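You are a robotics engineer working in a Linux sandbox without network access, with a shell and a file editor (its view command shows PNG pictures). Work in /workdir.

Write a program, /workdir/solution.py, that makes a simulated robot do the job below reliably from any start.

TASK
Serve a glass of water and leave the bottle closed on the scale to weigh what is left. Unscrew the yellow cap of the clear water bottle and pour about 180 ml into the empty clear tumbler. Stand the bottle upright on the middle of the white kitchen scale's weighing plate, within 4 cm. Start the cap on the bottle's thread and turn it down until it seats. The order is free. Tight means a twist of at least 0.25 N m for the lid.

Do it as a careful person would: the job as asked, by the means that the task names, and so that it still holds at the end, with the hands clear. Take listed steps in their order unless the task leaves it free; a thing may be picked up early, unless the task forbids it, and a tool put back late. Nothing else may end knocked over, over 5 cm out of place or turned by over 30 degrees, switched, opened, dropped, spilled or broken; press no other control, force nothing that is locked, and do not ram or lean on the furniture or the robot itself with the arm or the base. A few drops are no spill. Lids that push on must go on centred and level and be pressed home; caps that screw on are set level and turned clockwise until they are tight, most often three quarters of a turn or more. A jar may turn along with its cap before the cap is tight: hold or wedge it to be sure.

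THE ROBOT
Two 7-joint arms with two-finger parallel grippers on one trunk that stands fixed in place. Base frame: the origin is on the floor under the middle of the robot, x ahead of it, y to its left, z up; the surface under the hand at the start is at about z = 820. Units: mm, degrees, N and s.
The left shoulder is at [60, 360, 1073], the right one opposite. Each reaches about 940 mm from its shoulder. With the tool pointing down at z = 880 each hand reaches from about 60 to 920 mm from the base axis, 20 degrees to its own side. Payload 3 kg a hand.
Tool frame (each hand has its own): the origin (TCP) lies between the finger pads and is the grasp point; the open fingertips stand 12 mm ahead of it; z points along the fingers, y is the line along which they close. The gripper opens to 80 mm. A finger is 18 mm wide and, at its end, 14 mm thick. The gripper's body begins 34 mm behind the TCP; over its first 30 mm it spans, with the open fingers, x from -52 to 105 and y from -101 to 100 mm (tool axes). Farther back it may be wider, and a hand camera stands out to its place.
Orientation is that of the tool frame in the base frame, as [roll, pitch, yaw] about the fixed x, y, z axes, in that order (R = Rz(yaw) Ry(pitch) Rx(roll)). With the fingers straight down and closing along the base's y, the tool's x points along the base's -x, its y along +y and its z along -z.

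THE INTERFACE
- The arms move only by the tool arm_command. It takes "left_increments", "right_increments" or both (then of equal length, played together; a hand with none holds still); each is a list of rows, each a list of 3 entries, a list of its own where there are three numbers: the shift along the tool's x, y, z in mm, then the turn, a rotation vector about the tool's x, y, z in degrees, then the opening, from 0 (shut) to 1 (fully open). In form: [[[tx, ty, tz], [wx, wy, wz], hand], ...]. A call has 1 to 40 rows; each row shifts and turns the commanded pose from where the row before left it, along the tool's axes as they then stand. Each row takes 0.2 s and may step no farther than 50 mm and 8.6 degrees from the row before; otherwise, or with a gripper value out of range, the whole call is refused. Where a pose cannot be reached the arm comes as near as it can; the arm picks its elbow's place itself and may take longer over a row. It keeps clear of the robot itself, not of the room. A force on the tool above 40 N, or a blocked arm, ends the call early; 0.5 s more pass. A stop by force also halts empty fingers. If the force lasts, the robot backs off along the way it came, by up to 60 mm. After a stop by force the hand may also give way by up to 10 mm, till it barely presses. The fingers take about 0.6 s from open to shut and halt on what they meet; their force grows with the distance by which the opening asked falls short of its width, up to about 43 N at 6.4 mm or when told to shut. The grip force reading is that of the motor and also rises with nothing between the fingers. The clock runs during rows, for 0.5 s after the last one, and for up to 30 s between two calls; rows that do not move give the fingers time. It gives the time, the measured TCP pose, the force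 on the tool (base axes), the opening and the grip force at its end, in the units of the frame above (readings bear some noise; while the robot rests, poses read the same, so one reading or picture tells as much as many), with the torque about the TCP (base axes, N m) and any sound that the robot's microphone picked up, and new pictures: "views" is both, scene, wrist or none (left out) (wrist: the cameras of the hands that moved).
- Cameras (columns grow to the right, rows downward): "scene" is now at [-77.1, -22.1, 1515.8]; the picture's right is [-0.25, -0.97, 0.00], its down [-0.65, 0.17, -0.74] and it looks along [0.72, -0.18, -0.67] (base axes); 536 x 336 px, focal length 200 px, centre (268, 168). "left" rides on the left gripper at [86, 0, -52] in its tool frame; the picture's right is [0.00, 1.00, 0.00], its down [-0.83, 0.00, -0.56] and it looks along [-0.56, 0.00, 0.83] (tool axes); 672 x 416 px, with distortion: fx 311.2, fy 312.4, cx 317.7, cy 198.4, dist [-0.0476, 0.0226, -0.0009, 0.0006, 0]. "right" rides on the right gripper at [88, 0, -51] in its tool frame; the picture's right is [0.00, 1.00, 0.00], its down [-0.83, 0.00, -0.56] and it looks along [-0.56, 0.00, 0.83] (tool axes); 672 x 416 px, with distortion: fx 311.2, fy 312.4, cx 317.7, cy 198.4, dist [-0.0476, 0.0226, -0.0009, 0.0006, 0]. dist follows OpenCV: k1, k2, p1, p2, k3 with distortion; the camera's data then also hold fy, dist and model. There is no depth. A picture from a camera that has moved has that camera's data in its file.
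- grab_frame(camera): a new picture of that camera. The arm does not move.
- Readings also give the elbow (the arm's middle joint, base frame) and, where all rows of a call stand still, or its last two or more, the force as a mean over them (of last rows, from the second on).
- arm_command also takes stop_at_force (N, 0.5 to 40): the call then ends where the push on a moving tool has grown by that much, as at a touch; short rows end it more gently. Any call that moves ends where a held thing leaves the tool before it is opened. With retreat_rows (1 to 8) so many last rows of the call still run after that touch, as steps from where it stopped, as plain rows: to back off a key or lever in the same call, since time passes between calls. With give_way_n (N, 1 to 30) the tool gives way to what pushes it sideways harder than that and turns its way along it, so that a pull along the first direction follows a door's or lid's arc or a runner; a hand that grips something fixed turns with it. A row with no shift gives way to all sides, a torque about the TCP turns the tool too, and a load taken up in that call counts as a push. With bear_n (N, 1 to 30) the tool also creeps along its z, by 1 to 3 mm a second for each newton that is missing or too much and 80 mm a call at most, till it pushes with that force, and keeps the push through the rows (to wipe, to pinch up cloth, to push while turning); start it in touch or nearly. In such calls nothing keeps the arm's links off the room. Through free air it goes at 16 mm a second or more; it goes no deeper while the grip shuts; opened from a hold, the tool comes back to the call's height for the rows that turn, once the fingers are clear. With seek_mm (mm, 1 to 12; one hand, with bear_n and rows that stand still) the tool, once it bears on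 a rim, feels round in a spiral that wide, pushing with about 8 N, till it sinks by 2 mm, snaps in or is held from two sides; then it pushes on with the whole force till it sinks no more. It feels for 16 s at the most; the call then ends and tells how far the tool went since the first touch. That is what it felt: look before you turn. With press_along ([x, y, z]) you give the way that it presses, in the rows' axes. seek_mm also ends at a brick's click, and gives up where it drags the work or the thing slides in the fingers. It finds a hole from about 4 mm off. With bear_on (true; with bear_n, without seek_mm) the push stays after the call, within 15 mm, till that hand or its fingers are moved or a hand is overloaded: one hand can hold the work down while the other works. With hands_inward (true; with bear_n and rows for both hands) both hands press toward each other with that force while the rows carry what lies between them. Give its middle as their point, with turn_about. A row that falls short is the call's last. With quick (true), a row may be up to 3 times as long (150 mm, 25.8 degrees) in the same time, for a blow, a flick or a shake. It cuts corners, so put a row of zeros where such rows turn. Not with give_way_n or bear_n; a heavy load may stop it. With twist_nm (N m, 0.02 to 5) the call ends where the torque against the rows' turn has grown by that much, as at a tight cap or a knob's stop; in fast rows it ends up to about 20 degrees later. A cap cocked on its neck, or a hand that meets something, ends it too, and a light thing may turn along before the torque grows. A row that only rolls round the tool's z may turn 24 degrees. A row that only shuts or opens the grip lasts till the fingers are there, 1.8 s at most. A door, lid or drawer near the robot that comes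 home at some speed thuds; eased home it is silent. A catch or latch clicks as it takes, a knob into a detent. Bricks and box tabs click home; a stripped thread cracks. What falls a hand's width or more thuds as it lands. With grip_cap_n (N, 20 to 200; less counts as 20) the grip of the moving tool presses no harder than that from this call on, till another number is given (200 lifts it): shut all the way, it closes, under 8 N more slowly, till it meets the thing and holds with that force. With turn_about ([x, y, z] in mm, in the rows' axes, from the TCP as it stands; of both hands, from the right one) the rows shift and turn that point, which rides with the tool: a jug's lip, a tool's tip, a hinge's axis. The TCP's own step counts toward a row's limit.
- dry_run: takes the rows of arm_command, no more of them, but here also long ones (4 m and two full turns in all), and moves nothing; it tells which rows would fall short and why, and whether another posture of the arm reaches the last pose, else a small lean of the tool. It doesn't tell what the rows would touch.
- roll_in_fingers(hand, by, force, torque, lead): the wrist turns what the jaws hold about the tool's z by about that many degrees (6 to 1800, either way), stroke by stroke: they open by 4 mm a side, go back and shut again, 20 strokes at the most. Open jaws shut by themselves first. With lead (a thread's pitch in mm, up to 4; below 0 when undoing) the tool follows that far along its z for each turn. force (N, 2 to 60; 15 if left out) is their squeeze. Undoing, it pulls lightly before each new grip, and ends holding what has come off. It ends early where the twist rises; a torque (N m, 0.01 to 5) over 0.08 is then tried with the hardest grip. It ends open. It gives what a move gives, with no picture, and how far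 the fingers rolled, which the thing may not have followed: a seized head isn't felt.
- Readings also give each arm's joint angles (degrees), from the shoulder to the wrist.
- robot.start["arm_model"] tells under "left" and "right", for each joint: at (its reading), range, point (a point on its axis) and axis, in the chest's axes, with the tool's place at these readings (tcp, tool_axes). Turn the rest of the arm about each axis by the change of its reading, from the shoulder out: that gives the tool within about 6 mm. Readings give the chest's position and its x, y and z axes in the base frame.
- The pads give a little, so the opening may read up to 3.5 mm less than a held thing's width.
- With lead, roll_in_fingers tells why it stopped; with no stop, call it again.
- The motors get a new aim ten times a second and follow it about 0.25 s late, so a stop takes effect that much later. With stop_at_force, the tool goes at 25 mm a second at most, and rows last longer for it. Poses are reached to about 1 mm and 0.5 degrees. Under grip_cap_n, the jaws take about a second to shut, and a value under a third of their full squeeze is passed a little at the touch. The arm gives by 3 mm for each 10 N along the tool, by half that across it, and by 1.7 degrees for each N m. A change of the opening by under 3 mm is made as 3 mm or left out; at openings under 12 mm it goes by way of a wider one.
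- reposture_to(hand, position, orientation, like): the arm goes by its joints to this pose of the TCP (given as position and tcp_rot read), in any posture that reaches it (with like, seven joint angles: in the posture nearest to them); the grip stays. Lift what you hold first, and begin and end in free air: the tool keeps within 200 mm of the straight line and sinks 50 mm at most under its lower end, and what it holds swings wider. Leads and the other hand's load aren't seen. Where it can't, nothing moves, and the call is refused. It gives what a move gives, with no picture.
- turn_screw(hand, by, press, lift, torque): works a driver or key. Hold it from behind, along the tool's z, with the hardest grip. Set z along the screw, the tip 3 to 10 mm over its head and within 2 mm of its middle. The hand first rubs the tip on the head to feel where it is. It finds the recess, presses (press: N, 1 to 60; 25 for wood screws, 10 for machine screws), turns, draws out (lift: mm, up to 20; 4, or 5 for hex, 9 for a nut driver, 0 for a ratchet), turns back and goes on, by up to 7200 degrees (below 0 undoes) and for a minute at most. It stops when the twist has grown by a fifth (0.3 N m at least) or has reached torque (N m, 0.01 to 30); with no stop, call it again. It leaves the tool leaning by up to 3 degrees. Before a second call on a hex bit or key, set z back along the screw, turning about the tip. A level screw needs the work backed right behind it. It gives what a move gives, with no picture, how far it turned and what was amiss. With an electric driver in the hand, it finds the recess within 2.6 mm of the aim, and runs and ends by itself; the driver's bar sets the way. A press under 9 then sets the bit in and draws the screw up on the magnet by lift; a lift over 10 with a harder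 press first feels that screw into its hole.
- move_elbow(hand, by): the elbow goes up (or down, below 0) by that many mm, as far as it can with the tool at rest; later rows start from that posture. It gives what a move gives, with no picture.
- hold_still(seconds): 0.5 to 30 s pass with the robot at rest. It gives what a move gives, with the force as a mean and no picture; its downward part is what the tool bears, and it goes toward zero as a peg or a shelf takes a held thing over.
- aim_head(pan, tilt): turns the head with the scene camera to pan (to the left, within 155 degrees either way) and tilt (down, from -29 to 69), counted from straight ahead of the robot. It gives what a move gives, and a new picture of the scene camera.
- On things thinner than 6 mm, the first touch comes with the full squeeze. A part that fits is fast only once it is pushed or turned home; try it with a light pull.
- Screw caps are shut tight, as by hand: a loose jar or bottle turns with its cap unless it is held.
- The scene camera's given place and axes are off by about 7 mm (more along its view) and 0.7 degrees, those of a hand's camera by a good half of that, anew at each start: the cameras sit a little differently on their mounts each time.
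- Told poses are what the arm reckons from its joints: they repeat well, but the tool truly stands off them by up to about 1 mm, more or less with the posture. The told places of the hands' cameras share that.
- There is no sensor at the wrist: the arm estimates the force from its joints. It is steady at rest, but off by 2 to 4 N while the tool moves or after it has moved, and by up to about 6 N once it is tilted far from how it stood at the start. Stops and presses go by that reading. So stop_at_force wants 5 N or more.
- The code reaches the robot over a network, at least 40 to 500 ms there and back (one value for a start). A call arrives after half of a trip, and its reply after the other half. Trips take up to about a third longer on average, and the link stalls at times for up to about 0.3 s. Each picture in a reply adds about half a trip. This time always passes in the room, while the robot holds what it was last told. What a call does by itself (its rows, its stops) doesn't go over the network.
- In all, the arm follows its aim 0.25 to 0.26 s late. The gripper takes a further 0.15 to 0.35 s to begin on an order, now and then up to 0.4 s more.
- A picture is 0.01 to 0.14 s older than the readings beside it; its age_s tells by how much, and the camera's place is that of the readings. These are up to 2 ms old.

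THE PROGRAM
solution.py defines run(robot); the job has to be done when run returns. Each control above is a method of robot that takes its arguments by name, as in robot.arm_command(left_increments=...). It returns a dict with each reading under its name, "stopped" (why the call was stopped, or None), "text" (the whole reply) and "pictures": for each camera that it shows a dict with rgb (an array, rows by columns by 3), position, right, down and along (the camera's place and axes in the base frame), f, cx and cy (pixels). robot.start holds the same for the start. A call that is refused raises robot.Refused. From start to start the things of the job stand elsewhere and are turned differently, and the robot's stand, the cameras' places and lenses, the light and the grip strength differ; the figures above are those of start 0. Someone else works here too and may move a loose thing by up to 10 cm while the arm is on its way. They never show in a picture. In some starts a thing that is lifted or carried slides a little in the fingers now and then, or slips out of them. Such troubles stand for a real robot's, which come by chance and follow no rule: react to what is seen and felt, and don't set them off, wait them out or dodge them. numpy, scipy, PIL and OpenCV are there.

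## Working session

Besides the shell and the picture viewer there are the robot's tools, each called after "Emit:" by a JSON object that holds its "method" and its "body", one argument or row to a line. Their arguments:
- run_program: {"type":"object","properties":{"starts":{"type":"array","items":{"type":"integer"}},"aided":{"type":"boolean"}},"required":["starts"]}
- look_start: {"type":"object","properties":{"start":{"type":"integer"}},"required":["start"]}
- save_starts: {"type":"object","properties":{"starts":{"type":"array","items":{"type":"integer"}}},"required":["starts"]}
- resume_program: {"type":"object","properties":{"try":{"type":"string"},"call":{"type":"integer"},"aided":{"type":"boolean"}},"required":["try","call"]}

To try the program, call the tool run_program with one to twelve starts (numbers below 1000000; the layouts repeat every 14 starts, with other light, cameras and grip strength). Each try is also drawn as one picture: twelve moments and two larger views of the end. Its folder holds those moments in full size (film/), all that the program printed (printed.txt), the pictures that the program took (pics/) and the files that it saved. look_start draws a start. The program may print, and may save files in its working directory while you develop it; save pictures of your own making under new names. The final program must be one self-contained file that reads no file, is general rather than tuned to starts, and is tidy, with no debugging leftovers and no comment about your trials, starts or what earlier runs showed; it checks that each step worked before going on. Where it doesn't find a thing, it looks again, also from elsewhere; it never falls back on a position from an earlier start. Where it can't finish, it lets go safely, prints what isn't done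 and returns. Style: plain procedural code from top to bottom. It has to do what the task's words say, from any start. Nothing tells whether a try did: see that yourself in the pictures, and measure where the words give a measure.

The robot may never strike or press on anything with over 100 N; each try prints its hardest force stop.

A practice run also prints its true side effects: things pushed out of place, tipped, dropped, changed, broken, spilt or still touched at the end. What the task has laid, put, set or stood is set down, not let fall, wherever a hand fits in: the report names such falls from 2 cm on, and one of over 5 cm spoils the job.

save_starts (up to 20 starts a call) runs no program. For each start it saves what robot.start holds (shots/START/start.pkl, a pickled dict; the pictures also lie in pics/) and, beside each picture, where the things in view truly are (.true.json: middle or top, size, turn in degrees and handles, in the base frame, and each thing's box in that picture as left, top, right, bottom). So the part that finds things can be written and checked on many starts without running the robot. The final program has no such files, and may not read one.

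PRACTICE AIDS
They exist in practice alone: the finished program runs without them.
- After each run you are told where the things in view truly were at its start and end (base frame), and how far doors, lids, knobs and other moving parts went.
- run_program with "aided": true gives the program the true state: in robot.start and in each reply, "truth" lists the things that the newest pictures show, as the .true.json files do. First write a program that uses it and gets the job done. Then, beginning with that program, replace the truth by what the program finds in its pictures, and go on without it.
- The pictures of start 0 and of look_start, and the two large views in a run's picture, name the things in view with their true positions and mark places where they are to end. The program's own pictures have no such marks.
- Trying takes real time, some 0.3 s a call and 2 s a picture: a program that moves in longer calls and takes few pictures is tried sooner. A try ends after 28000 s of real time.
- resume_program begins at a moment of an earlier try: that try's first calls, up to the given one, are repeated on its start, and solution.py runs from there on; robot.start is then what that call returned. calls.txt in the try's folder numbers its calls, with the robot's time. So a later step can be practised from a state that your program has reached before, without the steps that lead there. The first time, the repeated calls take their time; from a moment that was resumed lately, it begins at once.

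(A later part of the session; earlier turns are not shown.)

Emit:
{"method": "run_program", "body": {
  "starts": [101,102,103,104,105,106,107,108,109,110,111,112],
  "aided": true
}}

```text
start 101: the program ran to its end; ended at 181 s after 142 calls; force stops 0; side effects: none; picture: runs/017_start101/film.png
truly, at the start (base frame, mm): water bottle middle [749.0, 194.0, 926.0], turned 120.0 degrees; tumbler middle [804.0, -12.0, 866.0], turned -111.0 degrees; kitchen scale pan top [747.0, -180.0, 838.0], turned -90.0 degrees; lid middle [749.0, 194.0, 1030.0], turned 120.0 degrees; spray bottle trigger middle [868.0, 471.0, 1045.0], turned to -0.0 degrees (shut 0.0, open 20.0); sponge middle [679.0, 320.0, 836.0]; kitchen scale tare button middle [643.0, -235.0, 839.0], slid to -0.0 (shut 0.0, open 2.0); kitchen scale middle [729.0, -180.0, 829.0], turned -90.0 degrees; spray bottle middle [849.0, 440.0, 955.0], turned -120.0 degrees
truly, at the end (base frame, mm): water bottle middle [745.0, -193.0, 944.0], turned 95.0 degrees; tumbler middle [804.0, -12.0, 866.0], turned -111.0 degrees; kitchen scale pan top [747.0, -180.0, 838.0], turned -90.0 degrees; kitchen scale tare button middle [643.0, -235.0, 839.0], slid to -0.0 (shut 0.0, open 2.0); lid middle [745.0, -193.0, 1048.0], turned 122.0 degrees; kitchen scale middle [729.0, -180.0, 829.0], turned -90.0 degrees; top chest drawer middle [718.0, 100.0, 696.0], slid to 0.0 (shut 0.0, open 343.0)
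truly, parts that move: spray bottle trigger turns from 0 (shut) to 20 (open) degrees: -0 at the start, -0 to -0 on the way, -0 at the end; kitchen scale tare button slides from 0 (shut) to 2 (open) mm: -0 at the start, -0 to -0 on the way, -0 at the end; top chest drawer slides from 0 (shut) to 343 (open) mm: 0 at the start, 0 to 0 on the way, 0 at the end; second chest drawer slides from 0 (shut) to 343 (open) mm: 0 at the start, 0 to 0 on the way, 0 at the end
6.9 w716 p[745.7 -188.8 1051.1] e[-179.7 0.1 -122.1] F[-0.3 -0.8 -0.3] M[0.16 0.19 -0.13] g[59.1 30.8] q7 -40.5
      STOP stopped in row 26 (right hand): the torque grew by the amount asked; the commanded pose is now the measured one
      TRUE water bottle [747.0, -187.0, 947.0] 94.0 1
      TRUE lid [748.0, -185.0, 1050.0] 125.0 1
128 arm R 14 {'twist_nm': 0.45} t168.9 w720 p[746.0 -188.8 1050.8] e[-179.6 0.1 -126.6] F[-0.8 -0.3 -0.1] M[-0.03 0.16 0.18] g[59.1 30.8] q7 -36.1
      STOP stopped in row 6 (right hand): the torque grew by the amount asked; the commanded pose is now the measured one
      TRUE water bottle [748.0, -187.0, 946.0] 93.0 1
      TRUE lid [748.0, -185.0, 1050.0] 121.0 1
129 arm R 1 {'grip_cap_n': 200} t170.2 w723 p[746.1 -188.5 1051.1] e[-179.6 0.1 -126.6] F[-0.4 0.3 -1.0] M[-0.09 0.11 0.02] g[59.1 47.8] q7 -36.1
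130 arm R 2  t171.2 w724 p[746.4 -188.6 1086.2] e[-179.6 0.2 -126.6] F[0.8 0.2 -0.5] M[0.02 0.25 -0.02] g[59.1 47.8] q7 -36.3
131 arm R 1  t171.9 w726 p[745.3 -188.4 1086.2] e[-179.6 0.0 -107.4] F[0.6 -1.1 -0.8] M[0.09 0.08 0.08] g[59.1 47.8] q7 -54.8
132 dry_run R 1 
      TEXT every row is in reach
133 arm R 7  t174.1 w730 p[577.6 -363.4 1213.9] e[-179.9 3.5 -108.5] F[2.1 -1.4 -0.5] M[0.35 0.36 -0.04] g[59.1 47.8] q7 -74.6
      TRUE water bottle [748.0, -187.0, 945.0] 93.0 1
      TRUE lid [748.0, -186.0, 1048.0] 121.0 1
134 arm L 1 {'grip_cap_n': 30} t175.1 w731 p[739.2 -185.8 933.7] e[86.5 -89.4 81.3] F[2.5 0.6 6.3] M[0.12 0.54 -0.37] g[79.8 47.8] q7 -35.1
      TRUE water bottle [742.0, -195.0, 945.0] 100.0 2
      TRUE lid [741.0, -198.0, 1049.0] 128.0 2
135 arm L 2  t176.1 w732 p[714.7 -180.4 933.7] e[87.8 -89.5 79.8] F[2.5 0.6 4.3] M[0.18 0.52 -0.22] g[80.0 47.8] q7 -32.7
      TRUE water bottle [745.0, -193.0, 944.0] 95.0 0
      TRUE lid [745.0, -193.0, 1048.0] 122.0 0
136 dry_run R 1 
      TEXT every row is in reach
137 arm R 3  t177.5 w733 p[681.7 -357.4 1240.5] e[-179.9 19.6 -111.2] F[0.3 -0.3 -2.4] M[0.08 0.1 0.26] g[80.0 47.8] q7 -76.2
138 grab_frame R  
   SEEN bottle [ 745.  -194.5  838. ]
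139 arm L 2  t178.7 w735 p[680.2 -172.9 933.9] e[91.2 -89.5 76.4] F[3.0 -1.1 5.5] M[0.19 0.36 -0.26] g[80.0 47.8] q7 -30.2
140 arm L 4  t180.1 w736 p[566.3 -155.8 993.4] e[149.6 -89.8 18.2] F[2.2 0.5 4.3] M[0.27 0.41 -0.25] g[80.0 47.8] q7 -30.7
141 grab_frame L  
   OFF 11.763763191784497
142 grab_frame L  
   OCR [2 4 6] [[92.0, 67.0], [92.0, 46.0], [93.0, 78.0]]
   WEIGHT 246
The closed bottle weighs 246 g.
Done.

start 102: the program ran to its end; ended at 168 s after 159 calls; force stops 0; side effects: water/cap is still touched; picture: runs/017_start102/film.png
truly, at the start (base frame, mm): water bottle middle [716.0, 173.0, 926.0], turned -29.0 degrees; tumbler middle [735.0, 40.0, 866.0], turned -167.0 degrees; kitchen scale pan top [747.0, -180.0, 838.0], turned -90.0 degrees; lid middle [716.0, 173.0, 1030.0], turned -29.0 degrees; kitchen scale tare button middle [643.0, -235.0, 839.0], slid to -0.0 (shut 0.0, open 2.0); kitchen scale middle [729.0, -180.0, 829.0], turned -90.0 degrees; sponge middle [679.0, 320.0, 836.0]; spray bottle trigger middle [868.0, 471.0, 1045.0], turned to -0.0 degrees (shut 0.0, open 20.0)
truly, at the end (base frame, mm): water bottle middle [778.0, -183.0, 944.0], turned -6.0 degrees; tumbler middle [735.0, 40.0, 866.0], turned -167.0 degrees; lid middle [462.0, -255.0, 1253.0], turned 69.0 degrees; kitchen scale middle [729.0, -180.0, 829.0], turned -90.0 degrees; kitchen scale tare button middle [643.0, -235.0, 839.0], slid to -0.0 (shut 0.0, open 2.0); top chest drawer middle [718.0, 100.0, 696.0], slid to 0.0 (shut 0.0, open 343.0)
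truly, parts that move: kitchen scale tare button slides from 0 (shut) to 2 (open) mm: -0 at the start, -0 to -0 on the way, -0 at the end; spray bottle trigger turns from 0 (shut) to 20 (open) degrees: -0 at the start, -0 to -0 on the way, -0 at the end; top chest drawer slides from 0 (shut) to 343 (open) mm: 0 at the start, 0 to 0 on the way, 0 at the end; second chest drawer slides from 0 (shut) to 343 (open) mm: 0 at the start, 0 to 0 on the way, 0 at the end
147 dry_run R 2 
      TEXT right hand would fall short: row 1, 2 (row 1: the arm is stretched; short by 200.0 mm and 14.0 degrees; no clear posture reaches the last pose from here)
148 dry_run R 2 
      TEXT right hand would fall short: row 1, 2 (row 1: the arm is stretched; short by 181.0 mm and 13.0 degrees; no clear posture reaches the last pose from here)
149 dry_run R 2 
      TEXT right hand would fall short: row 1, 2 (row 1: the arm is stretched; short by 181.0 mm and 13.0 degrees; no clear posture reaches the last pose from here)
150 dry_run R 2 
      TEXT right hand would fall short: row 1, 2 (row 1: the arm is stretched; short by 92.0 mm and 8.0 degrees; no clear posture reaches the last pose from here)
151 dry_run R 2 
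      TEXT right hand would fall short: row 1, 2 (row 1: the arm is stretched; short by 92.0 mm and 8.0 degrees; no clear posture reaches the last pose from here)
152 dry_run R 2 
      TEXT right hand would fall short: row 1, 2 (row 1: the arm is stretched; short by 54.0 mm and 5.0 degrees; no clear posture reaches the last pose from here)
153 dry_run R 2 
      TEXT right hand would fall short: row 1, 2 (row 1: the arm is stretched; short by 54.0 mm and 5.0 degrees; no clear posture reaches the last pose from here)
154 dry_run R 2 
      TEXT right hand would fall short: row 1, 2 (row 1: the arm is stretched; short by 117.0 mm and 10.0 degrees; no clear posture reaches the last pose from here)
155 dry_run R 2 
      TEXT right hand would fall short: row 1, 2 (row 1: the arm is stretched; short by 117.0 mm and 10.0 degrees; no clear posture reaches the last pose from here)
156 dry_run R 2 
      TEXT right hand would fall short: row 1, 2 (row 1: the arm is stretched; short by 168.0 mm and 12.0 degrees; no clear posture reaches the last pose from here)
157 dry_run R 2 
      TEXT right hand would fall short: row 1, 2 (row 1: the arm is stretched; short by 168.0 mm and 12.0 degrees; no clear posture reaches the last pose from here)
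158 dry_run R 2 
      TEXT right hand would fall short: row 1, 2 (row 1: the arm is stretched; short by 184.0 mm and 13.0 degrees; no clear posture reaches the last pose from here)
159 dry_run R 2 
      TEXT right hand would fall short: row 1, 2 (row 1: the arm is stretched; short by 184.0 mm and 13.0 degrees; no clear posture reaches the last pose from here)
Could not let go: there is no free place for the cap.
Not done: pouring the water; closing the bottle; leaving it on the middle of the scale.

start 103: the program ran to its end; ended at 233 s after 176 calls; force stops 0; side effects: none; picture: runs/017_start103/film.png
truly, at the start (base frame, mm): water bottle middle [706.0, 152.0, 926.0], turned 69.0 degrees; tumbler middle [837.0, 129.0, 866.0], turned -110.0 degrees; kitchen scale pan top [747.0, -130.0, 838.0], turned -90.0 degrees; lid middle [706.0, 152.0, 1030.0], turned 69.0 degrees; kitchen scale tare button middle [643.0, -185.0, 839.0], slid to -0.0 (shut 0.0, open 2.0); kitchen scale middle [729.0, -130.0, 829.0], turned -90.0 degrees
truly, at the end (base frame, mm): water bottle middle [749.0, -128.0, 944.0], turned 35.0 degrees; tumbler middle [837.0, 129.0, 866.0], turned -110.0 degrees; kitchen scale pan top [747.0, -130.0, 838.0], turned -90.0 degrees; kitchen scale tare button middle [643.0, -185.0, 839.0], slid to -0.0 (shut 0.0, open 2.0); lid middle [749.0, -128.0, 1048.0], turned 79.0 degrees; kitchen scale middle [729.0, -130.0, 829.0], turned -90.0 degrees; top chest drawer middle [718.0, 150.0, 696.0], slid to 0.0 (shut 0.0, open 343.0)
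truly, parts that move: kitchen scale tare button slides from 0 (shut) to 2 (open) mm: -0 at the start, -0 to -0 on the way, -0 at the end; top chest drawer slides from 0 (shut) to 343 (open) mm: 0 at the start, 0 to 0 on the way, 0 at the end; spray bottle trigger turns from 0 (shut) to 20 (open) degrees: -0 at the start, -0 to -0 on the way, -0 at the end; second chest drawer slides from 0 (shut) to 343 (open) mm: 0 at the start, 0 to 0 on the way, 0 at the end
[746.2 -125.9 1052.6] e[-179.8 0.1 -137.9] F[1.1 -1.3 0.7] M[-0.22 0.15 -0.28] g[59.0 30.8] q7 -23.2
      STOP stopped in row 31 (right hand): the torque grew by the amount asked; the commanded pose is now the measured one
      TRUE water bottle [748.0, -127.0, 946.0] 37.0 1
      TRUE lid [747.0, -126.0, 1049.0] 81.0 1
162 arm R 14 {'twist_nm': 0.45} t218.6 w787 p[746.3 -126.1 1052.6] e[-179.8 0.1 -140.1] F[-0.2 -1.2 1.8] M[-0.23 0.07 -0.04] g[59.0 30.8] q7 -21.0
      STOP stopped in row 4 (right hand): the torque grew by the amount asked; the commanded pose is now the measured one
      TRUE water bottle [748.0, -127.0, 946.0] 36.0 1
      TRUE lid [747.0, -126.0, 1049.0] 79.0 1
163 arm R 1 {'grip_cap_n': 200} t219.7 w788 p[746.4 -126.0 1053.0] e[-179.8 0.1 -140.1] F[0.0 -1.2 -1.3] M[-0.1 0.07 0.0] g[59.0 47.8] q7 -21.0
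      TRUE water bottle [748.0, -127.0, 945.0] 35.0 1
      TRUE lid [746.0, -126.0, 1049.0] 79.0 1
164 arm R 2  t220.8 w790 p[746.4 -126.4 1087.7] e[-179.8 0.1 -140.1] F[0.6 0.1 0.5] M[-0.18 0.09 -0.08] g[59.0 47.8] q7 -21.0
      TRUE water bottle [748.0, -127.0, 946.0] 35.0 1
165 arm R 2  t222.0 w791 p[746.5 -126.2 1087.7] e[-179.9 0.1 -105.7] F[0.3 -0.6 0.6] M[-0.25 -0.05 -0.08] g[59.0 47.8] q7 -54.1
166 dry_run R 1 
      TEXT every row is in reach
167 arm R 7  t225.0 w795 p[596.4 -312.6 1215.6] e[-179.8 3.4 -103.7] F[1.1 -0.3 -0.3] M[-0.3 0.12 -0.04] g[59.0 47.8] q7 -72.9
      TRUE water bottle [748.0, -127.0, 945.0] 35.0 1
168 arm L 1 {'grip_cap_n': 30} t226.3 w796 p[738.6 -126.8 934.6] e[58.4 -89.8 112.1] F[1.7 0.1 -3.5] M[-0.27 -0.18 0.26] g[80.0 47.8] q7 -30.0
      TRUE water bottle [749.0, -128.0, 944.0] 35.0 0
      TRUE lid [749.0, -128.0, 1048.0] 79.0 0
169 arm L 2  t227.3 w797 p[713.8 -122.8 934.2] e[61.7 -89.8 108.8] F[2.1 0.7 -4.2] M[-0.29 -0.28 0.12] g[80.0 47.8] q7 -28.4
170 dry_run R 1 
      TEXT every row is in reach
171 arm R 3  t229.0 w798 p[694.7 -299.1 1239.6] e[179.9 19.3 -106.1] F[-0.3 0.3 -1.5] M[-0.08 -0.17 -0.06] g[80.0 47.8] q7 -76.1
172 grab_frame R  
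   SEEN bottle [ 747.7 -129.7  838. ]
173 arm L 2  t230.4 w800 p[679.1 -117.6 934.2] e[67.6 -89.8 102.9] F[2.2 0.7 -3.3] M[-0.29 -0.28 0.05] g[80.0 47.8] q7 -26.7
174 arm L 4  t231.9 w801 p[567.5 -98.9 992.4] e[73.8 -89.9 96.6] F[0.9 1.6 -4.9] M[-0.39 -0.4 0.01] g[80.0 47.8] q7 -27.2
175 grab_frame L  
   OFF 4.169403268513856
176 grab_frame L  
   OCR [2 4 6] [[92.0, 62.0], [93.0, 46.0], [93.0, 79.0]]
   WEIGHT 246
The closed bottle weighs 246 g.
Done.

start 104: the program ran to its end; ended at 238 s after 149 calls; force stops 0; side effects: none; picture: runs/017_start104/film.png
truly, at the start (base frame, mm): water bottle middle [654.0, 185.0, 926.0], turned -79.0 degrees; tumbler middle [786.0, 119.0, 866.0], turned 108.0 degrees; kitchen scale pan top [747.0, -180.0, 838.0], turned -90.0 degrees; lid middle [654.0, 185.0, 1030.0], turned -79.0 degrees; spray bottle trigger middle [868.0, 471.0, 1045.0], turned to -0.0 degrees (shut 0.0, open 20.0); kitchen scale tare button middle [643.0, -235.0, 839.0], slid to -0.0 (shut 0.0, open 2.0); sponge middle [679.0, 320.0, 836.0]; kitchen scale middle [729.0, -180.0, 829.0], turned -90.0 degrees; spray bottle middle [849.0, 440.0, 955.0], turned -120.0 degrees
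truly, at the end (base frame, mm): water bottle middle [752.0, -175.0, 944.0], turned -116.0 degrees; tumbler middle [786.0, 119.0, 866.0], turned 108.0 degrees; kitchen scale pan top [747.0, -180.0, 838.0], turned -90.0 degrees; lid middle [752.0, -175.0, 1048.0], turned -60.0 degrees; kitchen scale tare button middle [643.0, -235.0, 839.0], slid to -0.0 (shut 0.0, open 2.0); kitchen scale middle [729.0, -180.0, 829.0], turned -90.0 degrees; top chest drawer middle [718.0, 100.0, 696.0], slid to 0.0 (shut 0.0, open 343.0)
truly, parts that move: spray bottle trigger turns from 0 (shut) to 20 (open) degrees: -0 at the start, -0 to -0 on the way, -0 at the end; kitchen scale tare button slides from 0 (shut) to 2 (open) mm: -0 at the start, -0 to -0 on the way, -0 at the end; top chest drawer slides from 0 (shut) to 343 (open) mm: 0 at the start, 0 to 0 on the way, 0 at the end; second chest drawer slides from 0 (shut) to 343 (open) mm: 0 at the start, 0 to 0 on the way, 0 at the end
RUE lid [757.0, -176.0, 1051.0] 37.0 2
134 arm R 38 {'twist_nm': 0.5} t217.8 w785 p[752.4 -173.8 1052.4] e[-180.0 -0.2 -111.1] F[-1.1 0.9 1.4] M[-0.11 -0.14 -0.07] g[59.1 30.7] q7 -51.4
      STOP stopped in row 23 (right hand): the torque grew by the amount asked; the commanded pose is now the measured one
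      TRUE water bottle [751.0, -176.0, 947.0] -115.0 1
      TRUE lid [750.0, -179.0, 1051.0] -49.0 1
135 arm R 14 {'twist_nm': 0.45} t221.4 w793 p[752.8 -174.2 1052.3] e[-179.9 -0.3 -122.2] F[-0.6 -0.4 0.8] M[-0.09 0.02 0.07] g[59.1 30.7] q7 -40.8
      STOP stopped in row 9 (right hand): the torque grew by the amount asked; the commanded pose is now the measured one
      TRUE water bottle [751.0, -177.0, 947.0] -116.0 1
      TRUE lid [750.0, -179.0, 1051.0] -60.0 1
136 arm R 1 {'grip_cap_n': 200} t222.9 w795 p[753.0 -174.0 1052.1] e[-179.9 -0.3 -122.2] F[-0.7 -0.2 0.8] M[-0.11 0.03 0.06] g[59.1 47.9] q7 -40.8
      TRUE lid [750.0, -178.0, 1050.0] -60.0 1
137 arm R 2  t224.2 w797 p[752.5 -173.6 1088.1] e[-179.9 -0.2 -122.1] F[-0.6 0.4 -0.5] M[-0.05 -0.03 -0.07] g[59.1 47.9] q7 -40.9
138 arm R 1  t225.2 w799 p[752.9 -173.8 1087.8] e[-179.9 -0.3 -107.7] F[0.2 -0.1 1.7] M[-0.01 0.15 0.01] g[59.1 47.9] q7 -54.8
139 dry_run R 1 
      TEXT every row is in reach
140 arm R 7  t227.9 w803 p[584.8 -357.0 1213.4] e[179.9 3.6 -107.7] F[-0.4 0.9 0.0] M[-0.12 0.04 -0.06] g[59.1 47.9] q7 -74.1
      TRUE lid [750.0, -179.0, 1050.0] -60.0 1
141 arm L 1 {'grip_cap_n': 30} t229.3 w804 p[745.4 -175.0 934.8] e[-59.2 -88.9 -132.1] F[-3.5 1.9 -2.3] M[-0.23 -0.45 -0.3] g[79.9 47.9] q7 -36.4
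      TRUE water bottle [752.0, -175.0, 944.0] -116.0 0
      TRUE lid [752.0, -175.0, 1048.0] -60.0 0
142 arm L 2  t230.6 w806 p[720.2 -170.5 933.9] e[-58.8 -88.9 -132.6] F[-2.2 3.4 -1.9] M[-0.23 -0.51 -0.57] g[79.9 47.9] q7 -34.0
143 dry_run R 1 
      TEXT every row is in reach
144 arm R 3  t232.6 w807 p[689.7 -344.1 1239.8] e[179.9 19.1 -109.9] F[-1.0 1.1 0.5] M[-0.2 -0.08 0.08] g[79.9 47.9] q7 -76.1
145 grab_frame R  
   SEEN bottle [ 751.4 -174.6  838. ]
146 arm L 2  t234.5 w809 p[686.1 -163.7 934.2] e[-59.1 -88.9 -132.3] F[-2.0 2.3 -2.5] M[-0.16 -0.46 -0.39] g[79.9 47.9] q7 -31.6
147 arm L 4  t236.3 w810 p[572.2 -137.9 992.8] e[-81.3 -90.0 -109.9] F[-3.0 1.9 -1.2] M[-0.25 -0.39 -0.48] g[79.9 47.9] q7 -30.1
148 grab_frame L  
   OFF 5.781011054413189
149 grab_frame L  
   OCR [2 5 0] [[94.0, 64.0], [95.0, 76.0], [98.0, 79.0]]
   WEIGHT 250
The closed bottle weighs 250 g.
Done.

start 105: the program ran to its end; ended at 189 s after 149 calls; force stops 0; side effects: none; picture: runs/017_start105/film.png
truly, at the start (base frame, mm): water bottle middle [808.0, 229.0, 926.0], turned -37.0 degrees; tumbler middle [942.0, 31.0, 866.0], turned -143.0 degrees; kitchen scale pan top [747.0, -180.0, 838.0], turned -90.0 degrees; lid middle [808.0, 229.0, 1030.0], turned -37.0 degrees; sponge middle [679.0, 320.0, 836.0]; spray bottle middle [849.0, 440.0, 955.0], turned -120.0 degrees; kitchen scale tare button middle [643.0, -235.0, 839.0], slid to -0.0 (shut 0.0, open 2.0); kitchen scale middle [729.0, -180.0, 829.0], turned -90.0 degrees
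truly, at the end (base frame, mm): water bottle middle [748.0, -176.0, 944.0], turned -61.0 degrees; tumbler middle [942.0, 31.0, 866.0], turned -143.0 degrees; kitchen scale pan top [747.0, -180.0, 838.0], turned -90.0 degrees; lid middle [748.0, -176.0, 1048.0], turned -33.0 degrees; kitchen scale tare button middle [643.0, -235.0, 839.0], slid to -0.0 (shut 0.0, open 2.0); kitchen scale middle [729.0, -180.0, 829.0], turned -90.0 degrees; top chest drawer middle [718.0, 100.0, 696.0], slid to 0.0 (shut 0.0, open 343.0)
truly, parts that move: kitchen scale tare button slides from 0 (shut) to 2 (open) mm: -0 at the start, -0 to -0 on the way, -0 at the end; spray bottle trigger turns from 0 (shut) to 20 (open) degrees: -0 at the start, -0 to -0 on the way, -0 at the end; top chest drawer slides from 0 (shut) to 343 (open) mm: 0 at the start, 0 to 0 on the way, 0 at the end; second chest drawer slides from 0 (shut) to 343 (open) mm: 0 at the start, 0 to 0 on the way, 0 at the end
E lid [748.0, -175.0, 1051.0] 63.0 0
134 arm R 38 {'twist_nm': 0.5} t174.1 w704 p[747.4 -175.1 1051.9] e[-179.9 -0.1 -122.3] F[-0.3 0.4 -0.5] M[-0.26 0.06 -0.07] g[59.8 31.0] q7 -44.7
      STOP stopped in row 25 (right hand): the torque grew by the amount asked; the commanded pose is now the measured one
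      TRUE water bottle [748.0, -175.0, 946.0] -60.0 0
      TRUE lid [748.0, -175.0, 1050.0] -31.0 0
135 arm R 14 {'twist_nm': 0.45} t175.3 w706 p[747.4 -175.6 1051.8] e[-179.9 -0.1 -123.8] F[0.4 1.2 -0.1] M[-0.25 0.08 0.05] g[59.8 31.0] q7 -43.3
      STOP stopped in row 3 (right hand): the torque grew by the amount asked; the commanded pose is now the measured one
      TRUE water bottle [748.0, -176.0, 946.0] -60.0 0
      TRUE lid [748.0, -175.0, 1050.0] -33.0 0
136 arm R 1 {'grip_cap_n': 200} t176.6 w708 p[747.5 -175.4 1051.9] e[-179.9 -0.1 -123.7] F[0.3 0.9 -0.1] M[-0.23 0.05 0.02] g[59.8 47.9] q7 -43.3
      TRUE water bottle [748.0, -176.0, 946.0] -61.0 0
      TRUE lid [748.0, -175.0, 1049.0] -33.0 0
137 arm R 2  t177.7 w710 p[747.4 -175.6 1086.7] e[-179.9 -0.1 -123.8] F[-0.3 0.8 -0.2] M[-0.17 0.03 -0.04] g[59.8 47.9] q7 -43.1
138 arm R 1  t178.5 w711 p[747.3 -175.2 1087.5] e[-179.9 -0.1 -111.7] F[0.9 0.7 -0.7] M[-0.12 0.07 -0.02] g[59.8 47.9] q7 -54.7
139 dry_run R 1 
      TEXT every row is in reach
140 arm R 7  t180.7 w715 p[583.2 -358.8 1214.0] e[-179.9 3.5 -107.7] F[2.0 0.2 -1.8] M[-0.06 0.16 0.09] g[59.8 47.9] q7 -72.8
141 arm L 1 {'grip_cap_n': 30} t181.9 w716 p[743.5 -174.8 934.2] e[-156.5 -89.9 -35.0] F[0.1 -1.6 -3.5] M[-0.24 -0.44 0.08] g[79.8 47.9] q7 -34.3
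      TRUE water bottle [748.0, -176.0, 944.0] -61.0 0
      TRUE lid [748.0, -176.0, 1048.0] -33.0 0
142 arm L 2  t183.0 w717 p[719.0 -169.6 934.8] e[-157.5 -90.0 -34.0] F[1.5 0.2 -4.9] M[-0.15 -0.65 -0.22] g[79.8 47.9] q7 -31.9
143 dry_run R 1 
      TEXT every row is in reach
144 arm R 3  t185.2 w719 p[684.7 -344.0 1241.5] e[-180.0 19.2 -109.8] F[-0.3 0.1 -0.7] M[-0.05 -0.1 -0.07] g[79.8 47.9] q7 -77.6
145 grab_frame R  
   SEEN bottle [ 747.6 -173.7  838. ]
146 arm L 2  t186.5 w721 p[684.8 -162.5 934.4] e[-150.7 -89.9 -40.8] F[3.0 0.3 -5.2] M[-0.26 -0.64 -0.13] g[79.8 47.9] q7 -29.5
147 arm L 4  t188.1 w722 p[567.4 -137.9 993.0] e[-160.1 -89.9 -31.3] F[0.9 -0.8 -5.3] M[-0.23 -0.62 0.0] g[79.8 47.9] q7 -29.0
148 grab_frame L  
   OFF 4.854272704814286
149 grab_frame L  
   OCR [2 5 6] [[96.0, 65.0], [96.0, 77.0], [95.0, 80.0]]
   WEIGHT 256
The closed bottle weighs 256 g.
Done.

start 106: the program ran to its end; ended at 122 s after 141 calls; force stops 0; side effects: water/cap is still touched; picture: runs/017_start106/film.png
truly, at the start (base frame, mm): water bottle middle [789.0, 122.0, 926.0], turned 20.0 degrees; tumbler middle [648.0, -13.0, 866.0], turned -97.0 degrees; kitchen scale pan top [747.0, -180.0, 838.0], turned -90.0 degrees; lid middle [789.0, 122.0, 1030.0], turned 20.0 degrees; kitchen scale tare button middle [643.0, -235.0, 839.0], slid to -0.0 (shut 0.0, open 2.0); kitchen scale middle [729.0, -180.0, 829.0], turned -90.0 degrees; sponge middle [679.0, 320.0, 836.0]; spray bottle trigger middle [868.0, 471.0, 1045.0], turned to -0.0 degrees (shut 0.0, open 20.0)
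truly, at the end (base frame, mm): water bottle middle [747.0, -179.0, 944.0], turned -5.0 degrees; tumbler middle [648.0, -13.0, 866.0], turned -97.0 degrees; lid middle [461.0, -255.0, 1247.0], turned 115.0 degrees; kitchen scale middle [729.0, -180.0, 829.0], turned -90.0 degrees; top chest drawer middle [718.0, 100.0, 696.0], slid to 0.0 (shut 0.0, open 343.0)
truly, parts that move: kitchen scale tare button slides from 0 (shut) to 2 (open) mm: -0 at the start, -0 to -0 on the way, -0 at the end; spray bottle trigger turns from 0 (shut) to 20 (open) degrees: -0 at the start, -0 to -0 on the way, -0 at the end; top chest drawer slides from 0 (shut) to 343 (open) mm: 0 at the start, 0 to 0 on the way, 0 at the end; second chest drawer slides from 0 (shut) to 343 (open) mm: 0 at the start, 0 to 0 on the way, 0 at the end
run R 2 
      TEXT right hand would fall short: row 1, 2 (row 1: the arm is stretched; short by 183.0 mm and 13.0 degrees; no clear posture reaches the last pose from here)
130 dry_run R 2 
      TEXT right hand would fall short: row 1, 2 (row 1: the arm is stretched; short by 187.0 mm and 13.0 degrees; no clear posture reaches the last pose from here)
131 dry_run R 2 
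      TEXT right hand would fall short: row 1, 2 (row 1: the arm is stretched; short by 187.0 mm and 13.0 degrees; no clear posture reaches the last pose from here)
132 dry_run R 2 
      TEXT right hand would fall short: row 1, 2 (row 1: the arm is stretched; short by 185.0 mm and 13.0 degrees; no clear posture reaches the last pose from here)
133 dry_run R 2 
      TEXT right hand would fall short: row 1, 2 (row 1: the arm is stretched; short by 185.0 mm and 13.0 degrees; no clear posture reaches the last pose from here)
134 dry_run R 2 
      TEXT right hand would fall short: row 1, 2 (row 1: the arm is stretched; short by 167.0 mm and 12.0 degrees; no clear posture reaches the last pose from here)
135 dry_run R 2 
      TEXT right hand would fall short: row 1, 2 (row 1: the arm is stretched; short by 167.0 mm and 12.0 degrees; no clear posture reaches the last pose from here)
136 dry_run R 2 
      TEXT right hand would fall short: row 1, 2 (row 1: the arm is stretched; short by 180.0 mm and 13.0 degrees; no clear posture reaches the last pose from here)
137 dry_run R 2 
      TEXT right hand would fall short: row 1, 2 (row 1: the arm is stretched; short by 180.0 mm and 13.0 degrees; no clear posture reaches the last pose from here)
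138 dry_run R 2 
      TEXT right hand would fall short: row 1, 2 (row 1: the arm is stretched; short by 175.0 mm and 13.0 degrees; no clear posture reaches the last pose from here)
139 dry_run R 2 
      TEXT right hand would fall short: row 1, 2 (row 1: the arm is stretched; short by 175.0 mm and 13.0 degrees; no clear posture reaches the last pose from here)
140 dry_run R 2 
      TEXT right hand would fall short: row 1, 2 (row 1: the arm is stretched; short by 169.0 mm and 12.0 degrees; no clear posture reaches the last pose from here)
141 dry_run R 2 
      TEXT right hand would fall short: row 1, 2 (row 1: the arm is stretched; short by 169.0 mm and 12.0 degrees; no clear posture reaches the last pose from here)
Could not let go: there is no free place for the cap.
Not done: pouring the water; closing the bottle; leaving it on the middle of the scale.

start 107: the program ran to its end; ended at 132 s after 143 calls; force stops 0; side effects: water/cap is still touched; picture: runs/017_start107/film.png
truly, at the start (base frame, mm): water bottle middle [826.0, 205.0, 926.0], turned -38.0 degrees; tumbler middle [781.0, 84.0, 866.0], turned 174.0 degrees; kitchen scale pan top [747.0, -180.0, 838.0], turned -90.0 degrees; lid middle [826.0, 205.0, 1030.0], turned -38.0 degrees; spray bottle trigger middle [868.0, 471.0, 1045.0], turned to -0.0 degrees (shut 0.0, open 20.0); sponge middle [679.0, 320.0, 836.0]; spray bottle middle [849.0, 440.0, 955.0], turned -120.0 degrees; kitchen scale tare button middle [643.0, -235.0, 839.0], slid to -0.0 (shut 0.0, open 2.0); kitchen scale middle [729.0, -180.0, 829.0], turned -90.0 degrees
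truly, at the end (base frame, mm): water bottle middle [747.0, -181.0, 944.0], turned -64.0 degrees; tumbler middle [781.0, 84.0, 866.0], turned 174.0 degrees; lid middle [459.0, -257.0, 1252.0], turned 53.0 degrees; kitchen scale middle [729.0, -180.0, 829.0], turned -90.0 degrees; kitchen scale tare button middle [643.0, -235.0, 839.0], slid to -0.0 (shut 0.0, open 2.0); top chest drawer middle [718.0, 100.0, 696.0], slid to 0.0 (shut 0.0, open 343.0)
truly, parts that move: spray bottle trigger turns from 0 (shut) to 20 (open) degrees: -0 at the start, -0 to -0 on the way, -0 at the end; kitchen scale tare button slides from 0 (shut) to 2 (open) mm: -0 at the start, -0 to -0 on the way, -0 at the end; top chest drawer slides from 0 (shut) to 343 (open) mm: 0 at the start, 0 to 0 on the way, 0 at the end; second chest drawer slides from 0 (shut) to 343 (open) mm: 0 at the start, 0 to 0 on the way, 0 at the end
short by 6.0 mm and 1.0 degrees; no clear posture reaches the last pose from here; it does with the tool turned by [21.0, 21.0, 0.0] degrees about the base axes)
134 dry_run R 2 
      TEXT right hand would fall short: row 2 (row 2: the arm would meet the other arm; short by 140.0 mm and 0.0 degrees; no clear posture reaches the last pose from here)
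135 dry_run R 2 
      TEXT right hand would fall short: row 2 (row 2: the arm would meet the other arm; short by 140.0 mm and 0.0 degrees; no clear posture reaches the last pose from here)
136 dry_run R 2 
      TEXT right hand would fall short: row 2 (row 2: the arm would meet the other arm; short by 165.0 mm and 0.0 degrees; no clear posture reaches the last pose from here; it does with the tool turned by [21.0, 21.0, 0.0] degrees about the base axes)
137 dry_run R 2 
      TEXT right hand would fall short: row 2 (row 2: the arm would meet the other arm; short by 165.0 mm and 0.0 degrees; no clear posture reaches the last pose from here; it does with the tool turned by [21.0, 21.0, 0.0] degrees about the base axes)
138 dry_run R 2 
      TEXT right hand would fall short: row 1, 2 (row 1: the arm is stretched; short by 42.0 mm and 4.0 degrees; no clear posture reaches the last pose from here; it does with the tool turned by [0.0, -15.0, 0.0] degrees about the base axes)
139 dry_run R 2 
      TEXT right hand would fall short: row 1, 2 (row 1: the arm is stretched; short by 42.0 mm and 4.0 degrees; no clear posture reaches the last pose from here; it does with the tool turned by [0.0, -15.0, 0.0] degrees about the base axes)
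140 dry_run R 2 
      TEXT right hand would fall short: row 2 (row 2: the arm would meet the other arm; short by 141.0 mm and 0.0 degrees; no clear posture reaches the last pose from here)
141 dry_run R 2 
      TEXT right hand would fall short: row 2 (row 2: the arm would meet the other arm; short by 141.0 mm and 0.0 degrees; no clear posture reaches the last pose from here)
142 dry_run R 2 
      TEXT right hand would fall short: row 2 (row 2: the arm would meet the other arm; short by 161.0 mm and 0.0 degrees; no clear posture reaches the last pose from here)
143 dry_run R 2 
      TEXT right hand would fall short: row 2 (row 2: the arm would meet the other arm; short by 161.0 mm and 0.0 degrees; no clear posture reaches the last pose from here)
Could not let go: there is no free place for the cap.
Not done: pouring the water; closing the bottle; leaving it on the middle of the scale.

start 108: the program ran to its end; ended at 127 s after 146 calls; force stops 0; side effects: water/cap is still touched; picture: runs/017_start108/film.png
truly, at the start (base frame, mm): water bottle middle [761.0, 98.0, 926.0], turned -132.0 degrees; tumbler middle [826.0, -34.0, 866.0], turned -178.0 degrees; kitchen scale pan top [747.0, -180.0, 838.0], turned -90.0 degrees; lid middle [761.0, 98.0, 1030.0], turned -132.0 degrees; kitchen scale tare button middle [643.0, -235.0, 839.0], slid to -0.0 (shut 0.0, open 2.0); sponge middle [679.0, 320.0, 836.0]; kitchen scale middle [729.0, -180.0, 829.0], turned -90.0 degrees
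truly, at the end (base frame, mm): water bottle middle [743.0, -169.0, 944.0], turned -139.0 degrees; tumbler middle [826.0, -34.0, 866.0], turned -178.0 degrees; lid middle [459.0, -255.0, 1252.0], turned -40.0 degrees; kitchen scale middle [729.0, -180.0, 829.0], turned -90.0 degrees; kitchen scale tare button middle [643.0, -235.0, 839.0], slid to -0.0 (shut 0.0, open 2.0); top chest drawer middle [718.0, 100.0, 696.0], slid to 0.0 (shut 0.0, open 343.0)
truly, parts that move: kitchen scale tare button slides from 0 (shut) to 2 (open) mm: -0 at the start, -0 to -0 on the way, -0 at the end; spray bottle trigger turns from 0 (shut) to 20 (open) degrees: -0 at the start, -0 to -0 on the way, -0 at the end; top chest drawer slides from 0 (shut) to 343 (open) mm: 0 at the start, 0 to 0 on the way, 0 at the end; second chest drawer slides from 0 (shut) to 343 (open) mm: 0 at the start, 0 to 0 on the way, 0 at the end
ut the base axes)
135 dry_run R 2 
      TEXT right hand would fall short: row 1, 2 (row 1: the arm is stretched; short by 55.0 mm and 5.0 degrees; no clear posture reaches the last pose from here)
136 dry_run R 2 
      TEXT right hand would fall short: row 1, 2 (row 1: the arm is stretched; short by 55.0 mm and 5.0 degrees; no clear posture reaches the last pose from here)
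137 dry_run R 2 
      TEXT right hand would fall short: row 1, 2 (row 1: the arm is stretched; short by 31.0 mm and 3.0 degrees; no clear posture reaches the last pose from here)
138 dry_run R 2 
      TEXT right hand would fall short: row 1, 2 (row 1: the arm is stretched; short by 31.0 mm and 3.0 degrees; no clear posture reaches the last pose from here)
139 dry_run R 2 
      TEXT right hand would fall short: row 1, 2 (row 1: the arm is stretched; short by 130.0 mm and 9.0 degrees; no clear posture reaches the last pose from here)
140 dry_run R 2 
      TEXT right hand would fall short: row 1, 2 (row 1: the arm is stretched; short by 130.0 mm and 9.0 degrees; no clear posture reaches the last pose from here)
141 dry_run R 2 
      TEXT right hand would fall short: row 1, 2 (row 1: the arm is stretched; short by 92.0 mm and 8.0 degrees; no clear posture reaches the last pose from here)
142 dry_run R 2 
      TEXT right hand would fall short: row 1, 2 (row 1: the arm is stretched; short by 92.0 mm and 8.0 degrees; no clear posture reaches the last pose from here)
143 dry_run R 2 
      TEXT right hand would fall short: row 2 (row 2: the arm would meet the other arm; short by 156.0 mm and 0.0 degrees; no clear posture reaches the last pose from here; it does with the tool turned by [21.0, 21.0, 0.0] degrees about the base axes)
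144 dry_run R 2 
      TEXT right hand would fall short: row 2 (row 2: the arm would meet the other arm; short by 156.0 mm and 0.0 degrees; no clear posture reaches the last pose from here; it does with the tool turned by [21.0, 21.0, 0.0] degrees about the base axes)
145 dry_run R 2 
      TEXT right hand would fall short: row 1, 2 (row 1: the arm is stretched; short by 67.0 mm and 6.0 degrees; no clear posture reaches the last pose from here)
146 dry_run R 2 
      TEXT right hand would fall short: row 1, 2 (row 1: the arm is stretched; short by 67.0 mm and 6.0 degrees; no clear posture reaches the last pose from here)
Could not let go: there is no free place for the cap.
Not done: pouring the water; closing the bottle; leaving it on the middle of the scale.

start 109: the program ran to its end; ended at 210 s after 188 calls; force stops 0; side effects: water/cap is still touched; picture: runs/017_start109/film.png
truly, at the start (base frame, mm): water bottle middle [678.0, 178.0, 926.0], turned 90.0 degrees; tumbler middle [865.0, 21.0, 866.0], turned -113.0 degrees; kitchen scale pan top [747.0, -130.0, 838.0], turned -90.0 degrees; lid middle [678.0, 178.0, 1030.0], turned 90.0 degrees; sponge middle [679.0, 370.0, 836.0]; spray bottle trigger middle [868.0, 521.0, 1045.0], turned to -0.0 degrees (shut 0.0, open 20.0); kitchen scale tare button middle [643.0, -185.0, 839.0], slid to -0.0 (shut 0.0, open 2.0)
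truly, at the end (base frame, mm): water bottle middle [752.0, -125.0, 944.0], turned 68.0 degrees; tumbler middle [865.0, 21.0, 866.0], turned -113.0 degrees; lid middle [754.0, -123.0, 1092.0], turned -118.0 degrees; kitchen scale middle [729.0, -130.0, 829.0], turned -90.0 degrees; kitchen scale tare button middle [643.0, -185.0, 839.0], slid to -0.0 (shut 0.0, open 2.0); top chest drawer middle [718.0, 150.0, 696.0], slid to 0.0 (shut 0.0, open 343.0)
truly, parts that move: spray bottle trigger turns from 0 (shut) to 20 (open) degrees: -0 at the start, -0 to -0 on the way, -0 at the end; kitchen scale tare button slides from 0 (shut) to 2 (open) mm: -0 at the start, -0 to -0 on the way, -0 at the end; top chest drawer slides from 0 (shut) to 343 (open) mm: 0 at the start, 0 to 0 on the way, 0 at the end; second chest drawer slides from 0 (shut) to 343 (open) mm: 0 at the start, 0 to 0 on the way, 0 at the end
posture reaches the last pose from here)
177 dry_run R 2 
      TEXT right hand would fall short: row 1, 2 (row 1: the arm is stretched; short by 216.0 mm and 23.0 degrees; no clear posture reaches the last pose from here)
178 dry_run R 2 
      TEXT right hand would fall short: row 1, 2 (row 1: the arm is stretched; short by 216.0 mm and 23.0 degrees; no clear posture reaches the last pose from here)
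179 dry_run R 2 
      TEXT right hand would fall short: row 1, 2 (row 1: the arm is stretched; short by 48.0 mm and 6.0 degrees; no clear posture reaches the last pose from here)
180 dry_run R 2 
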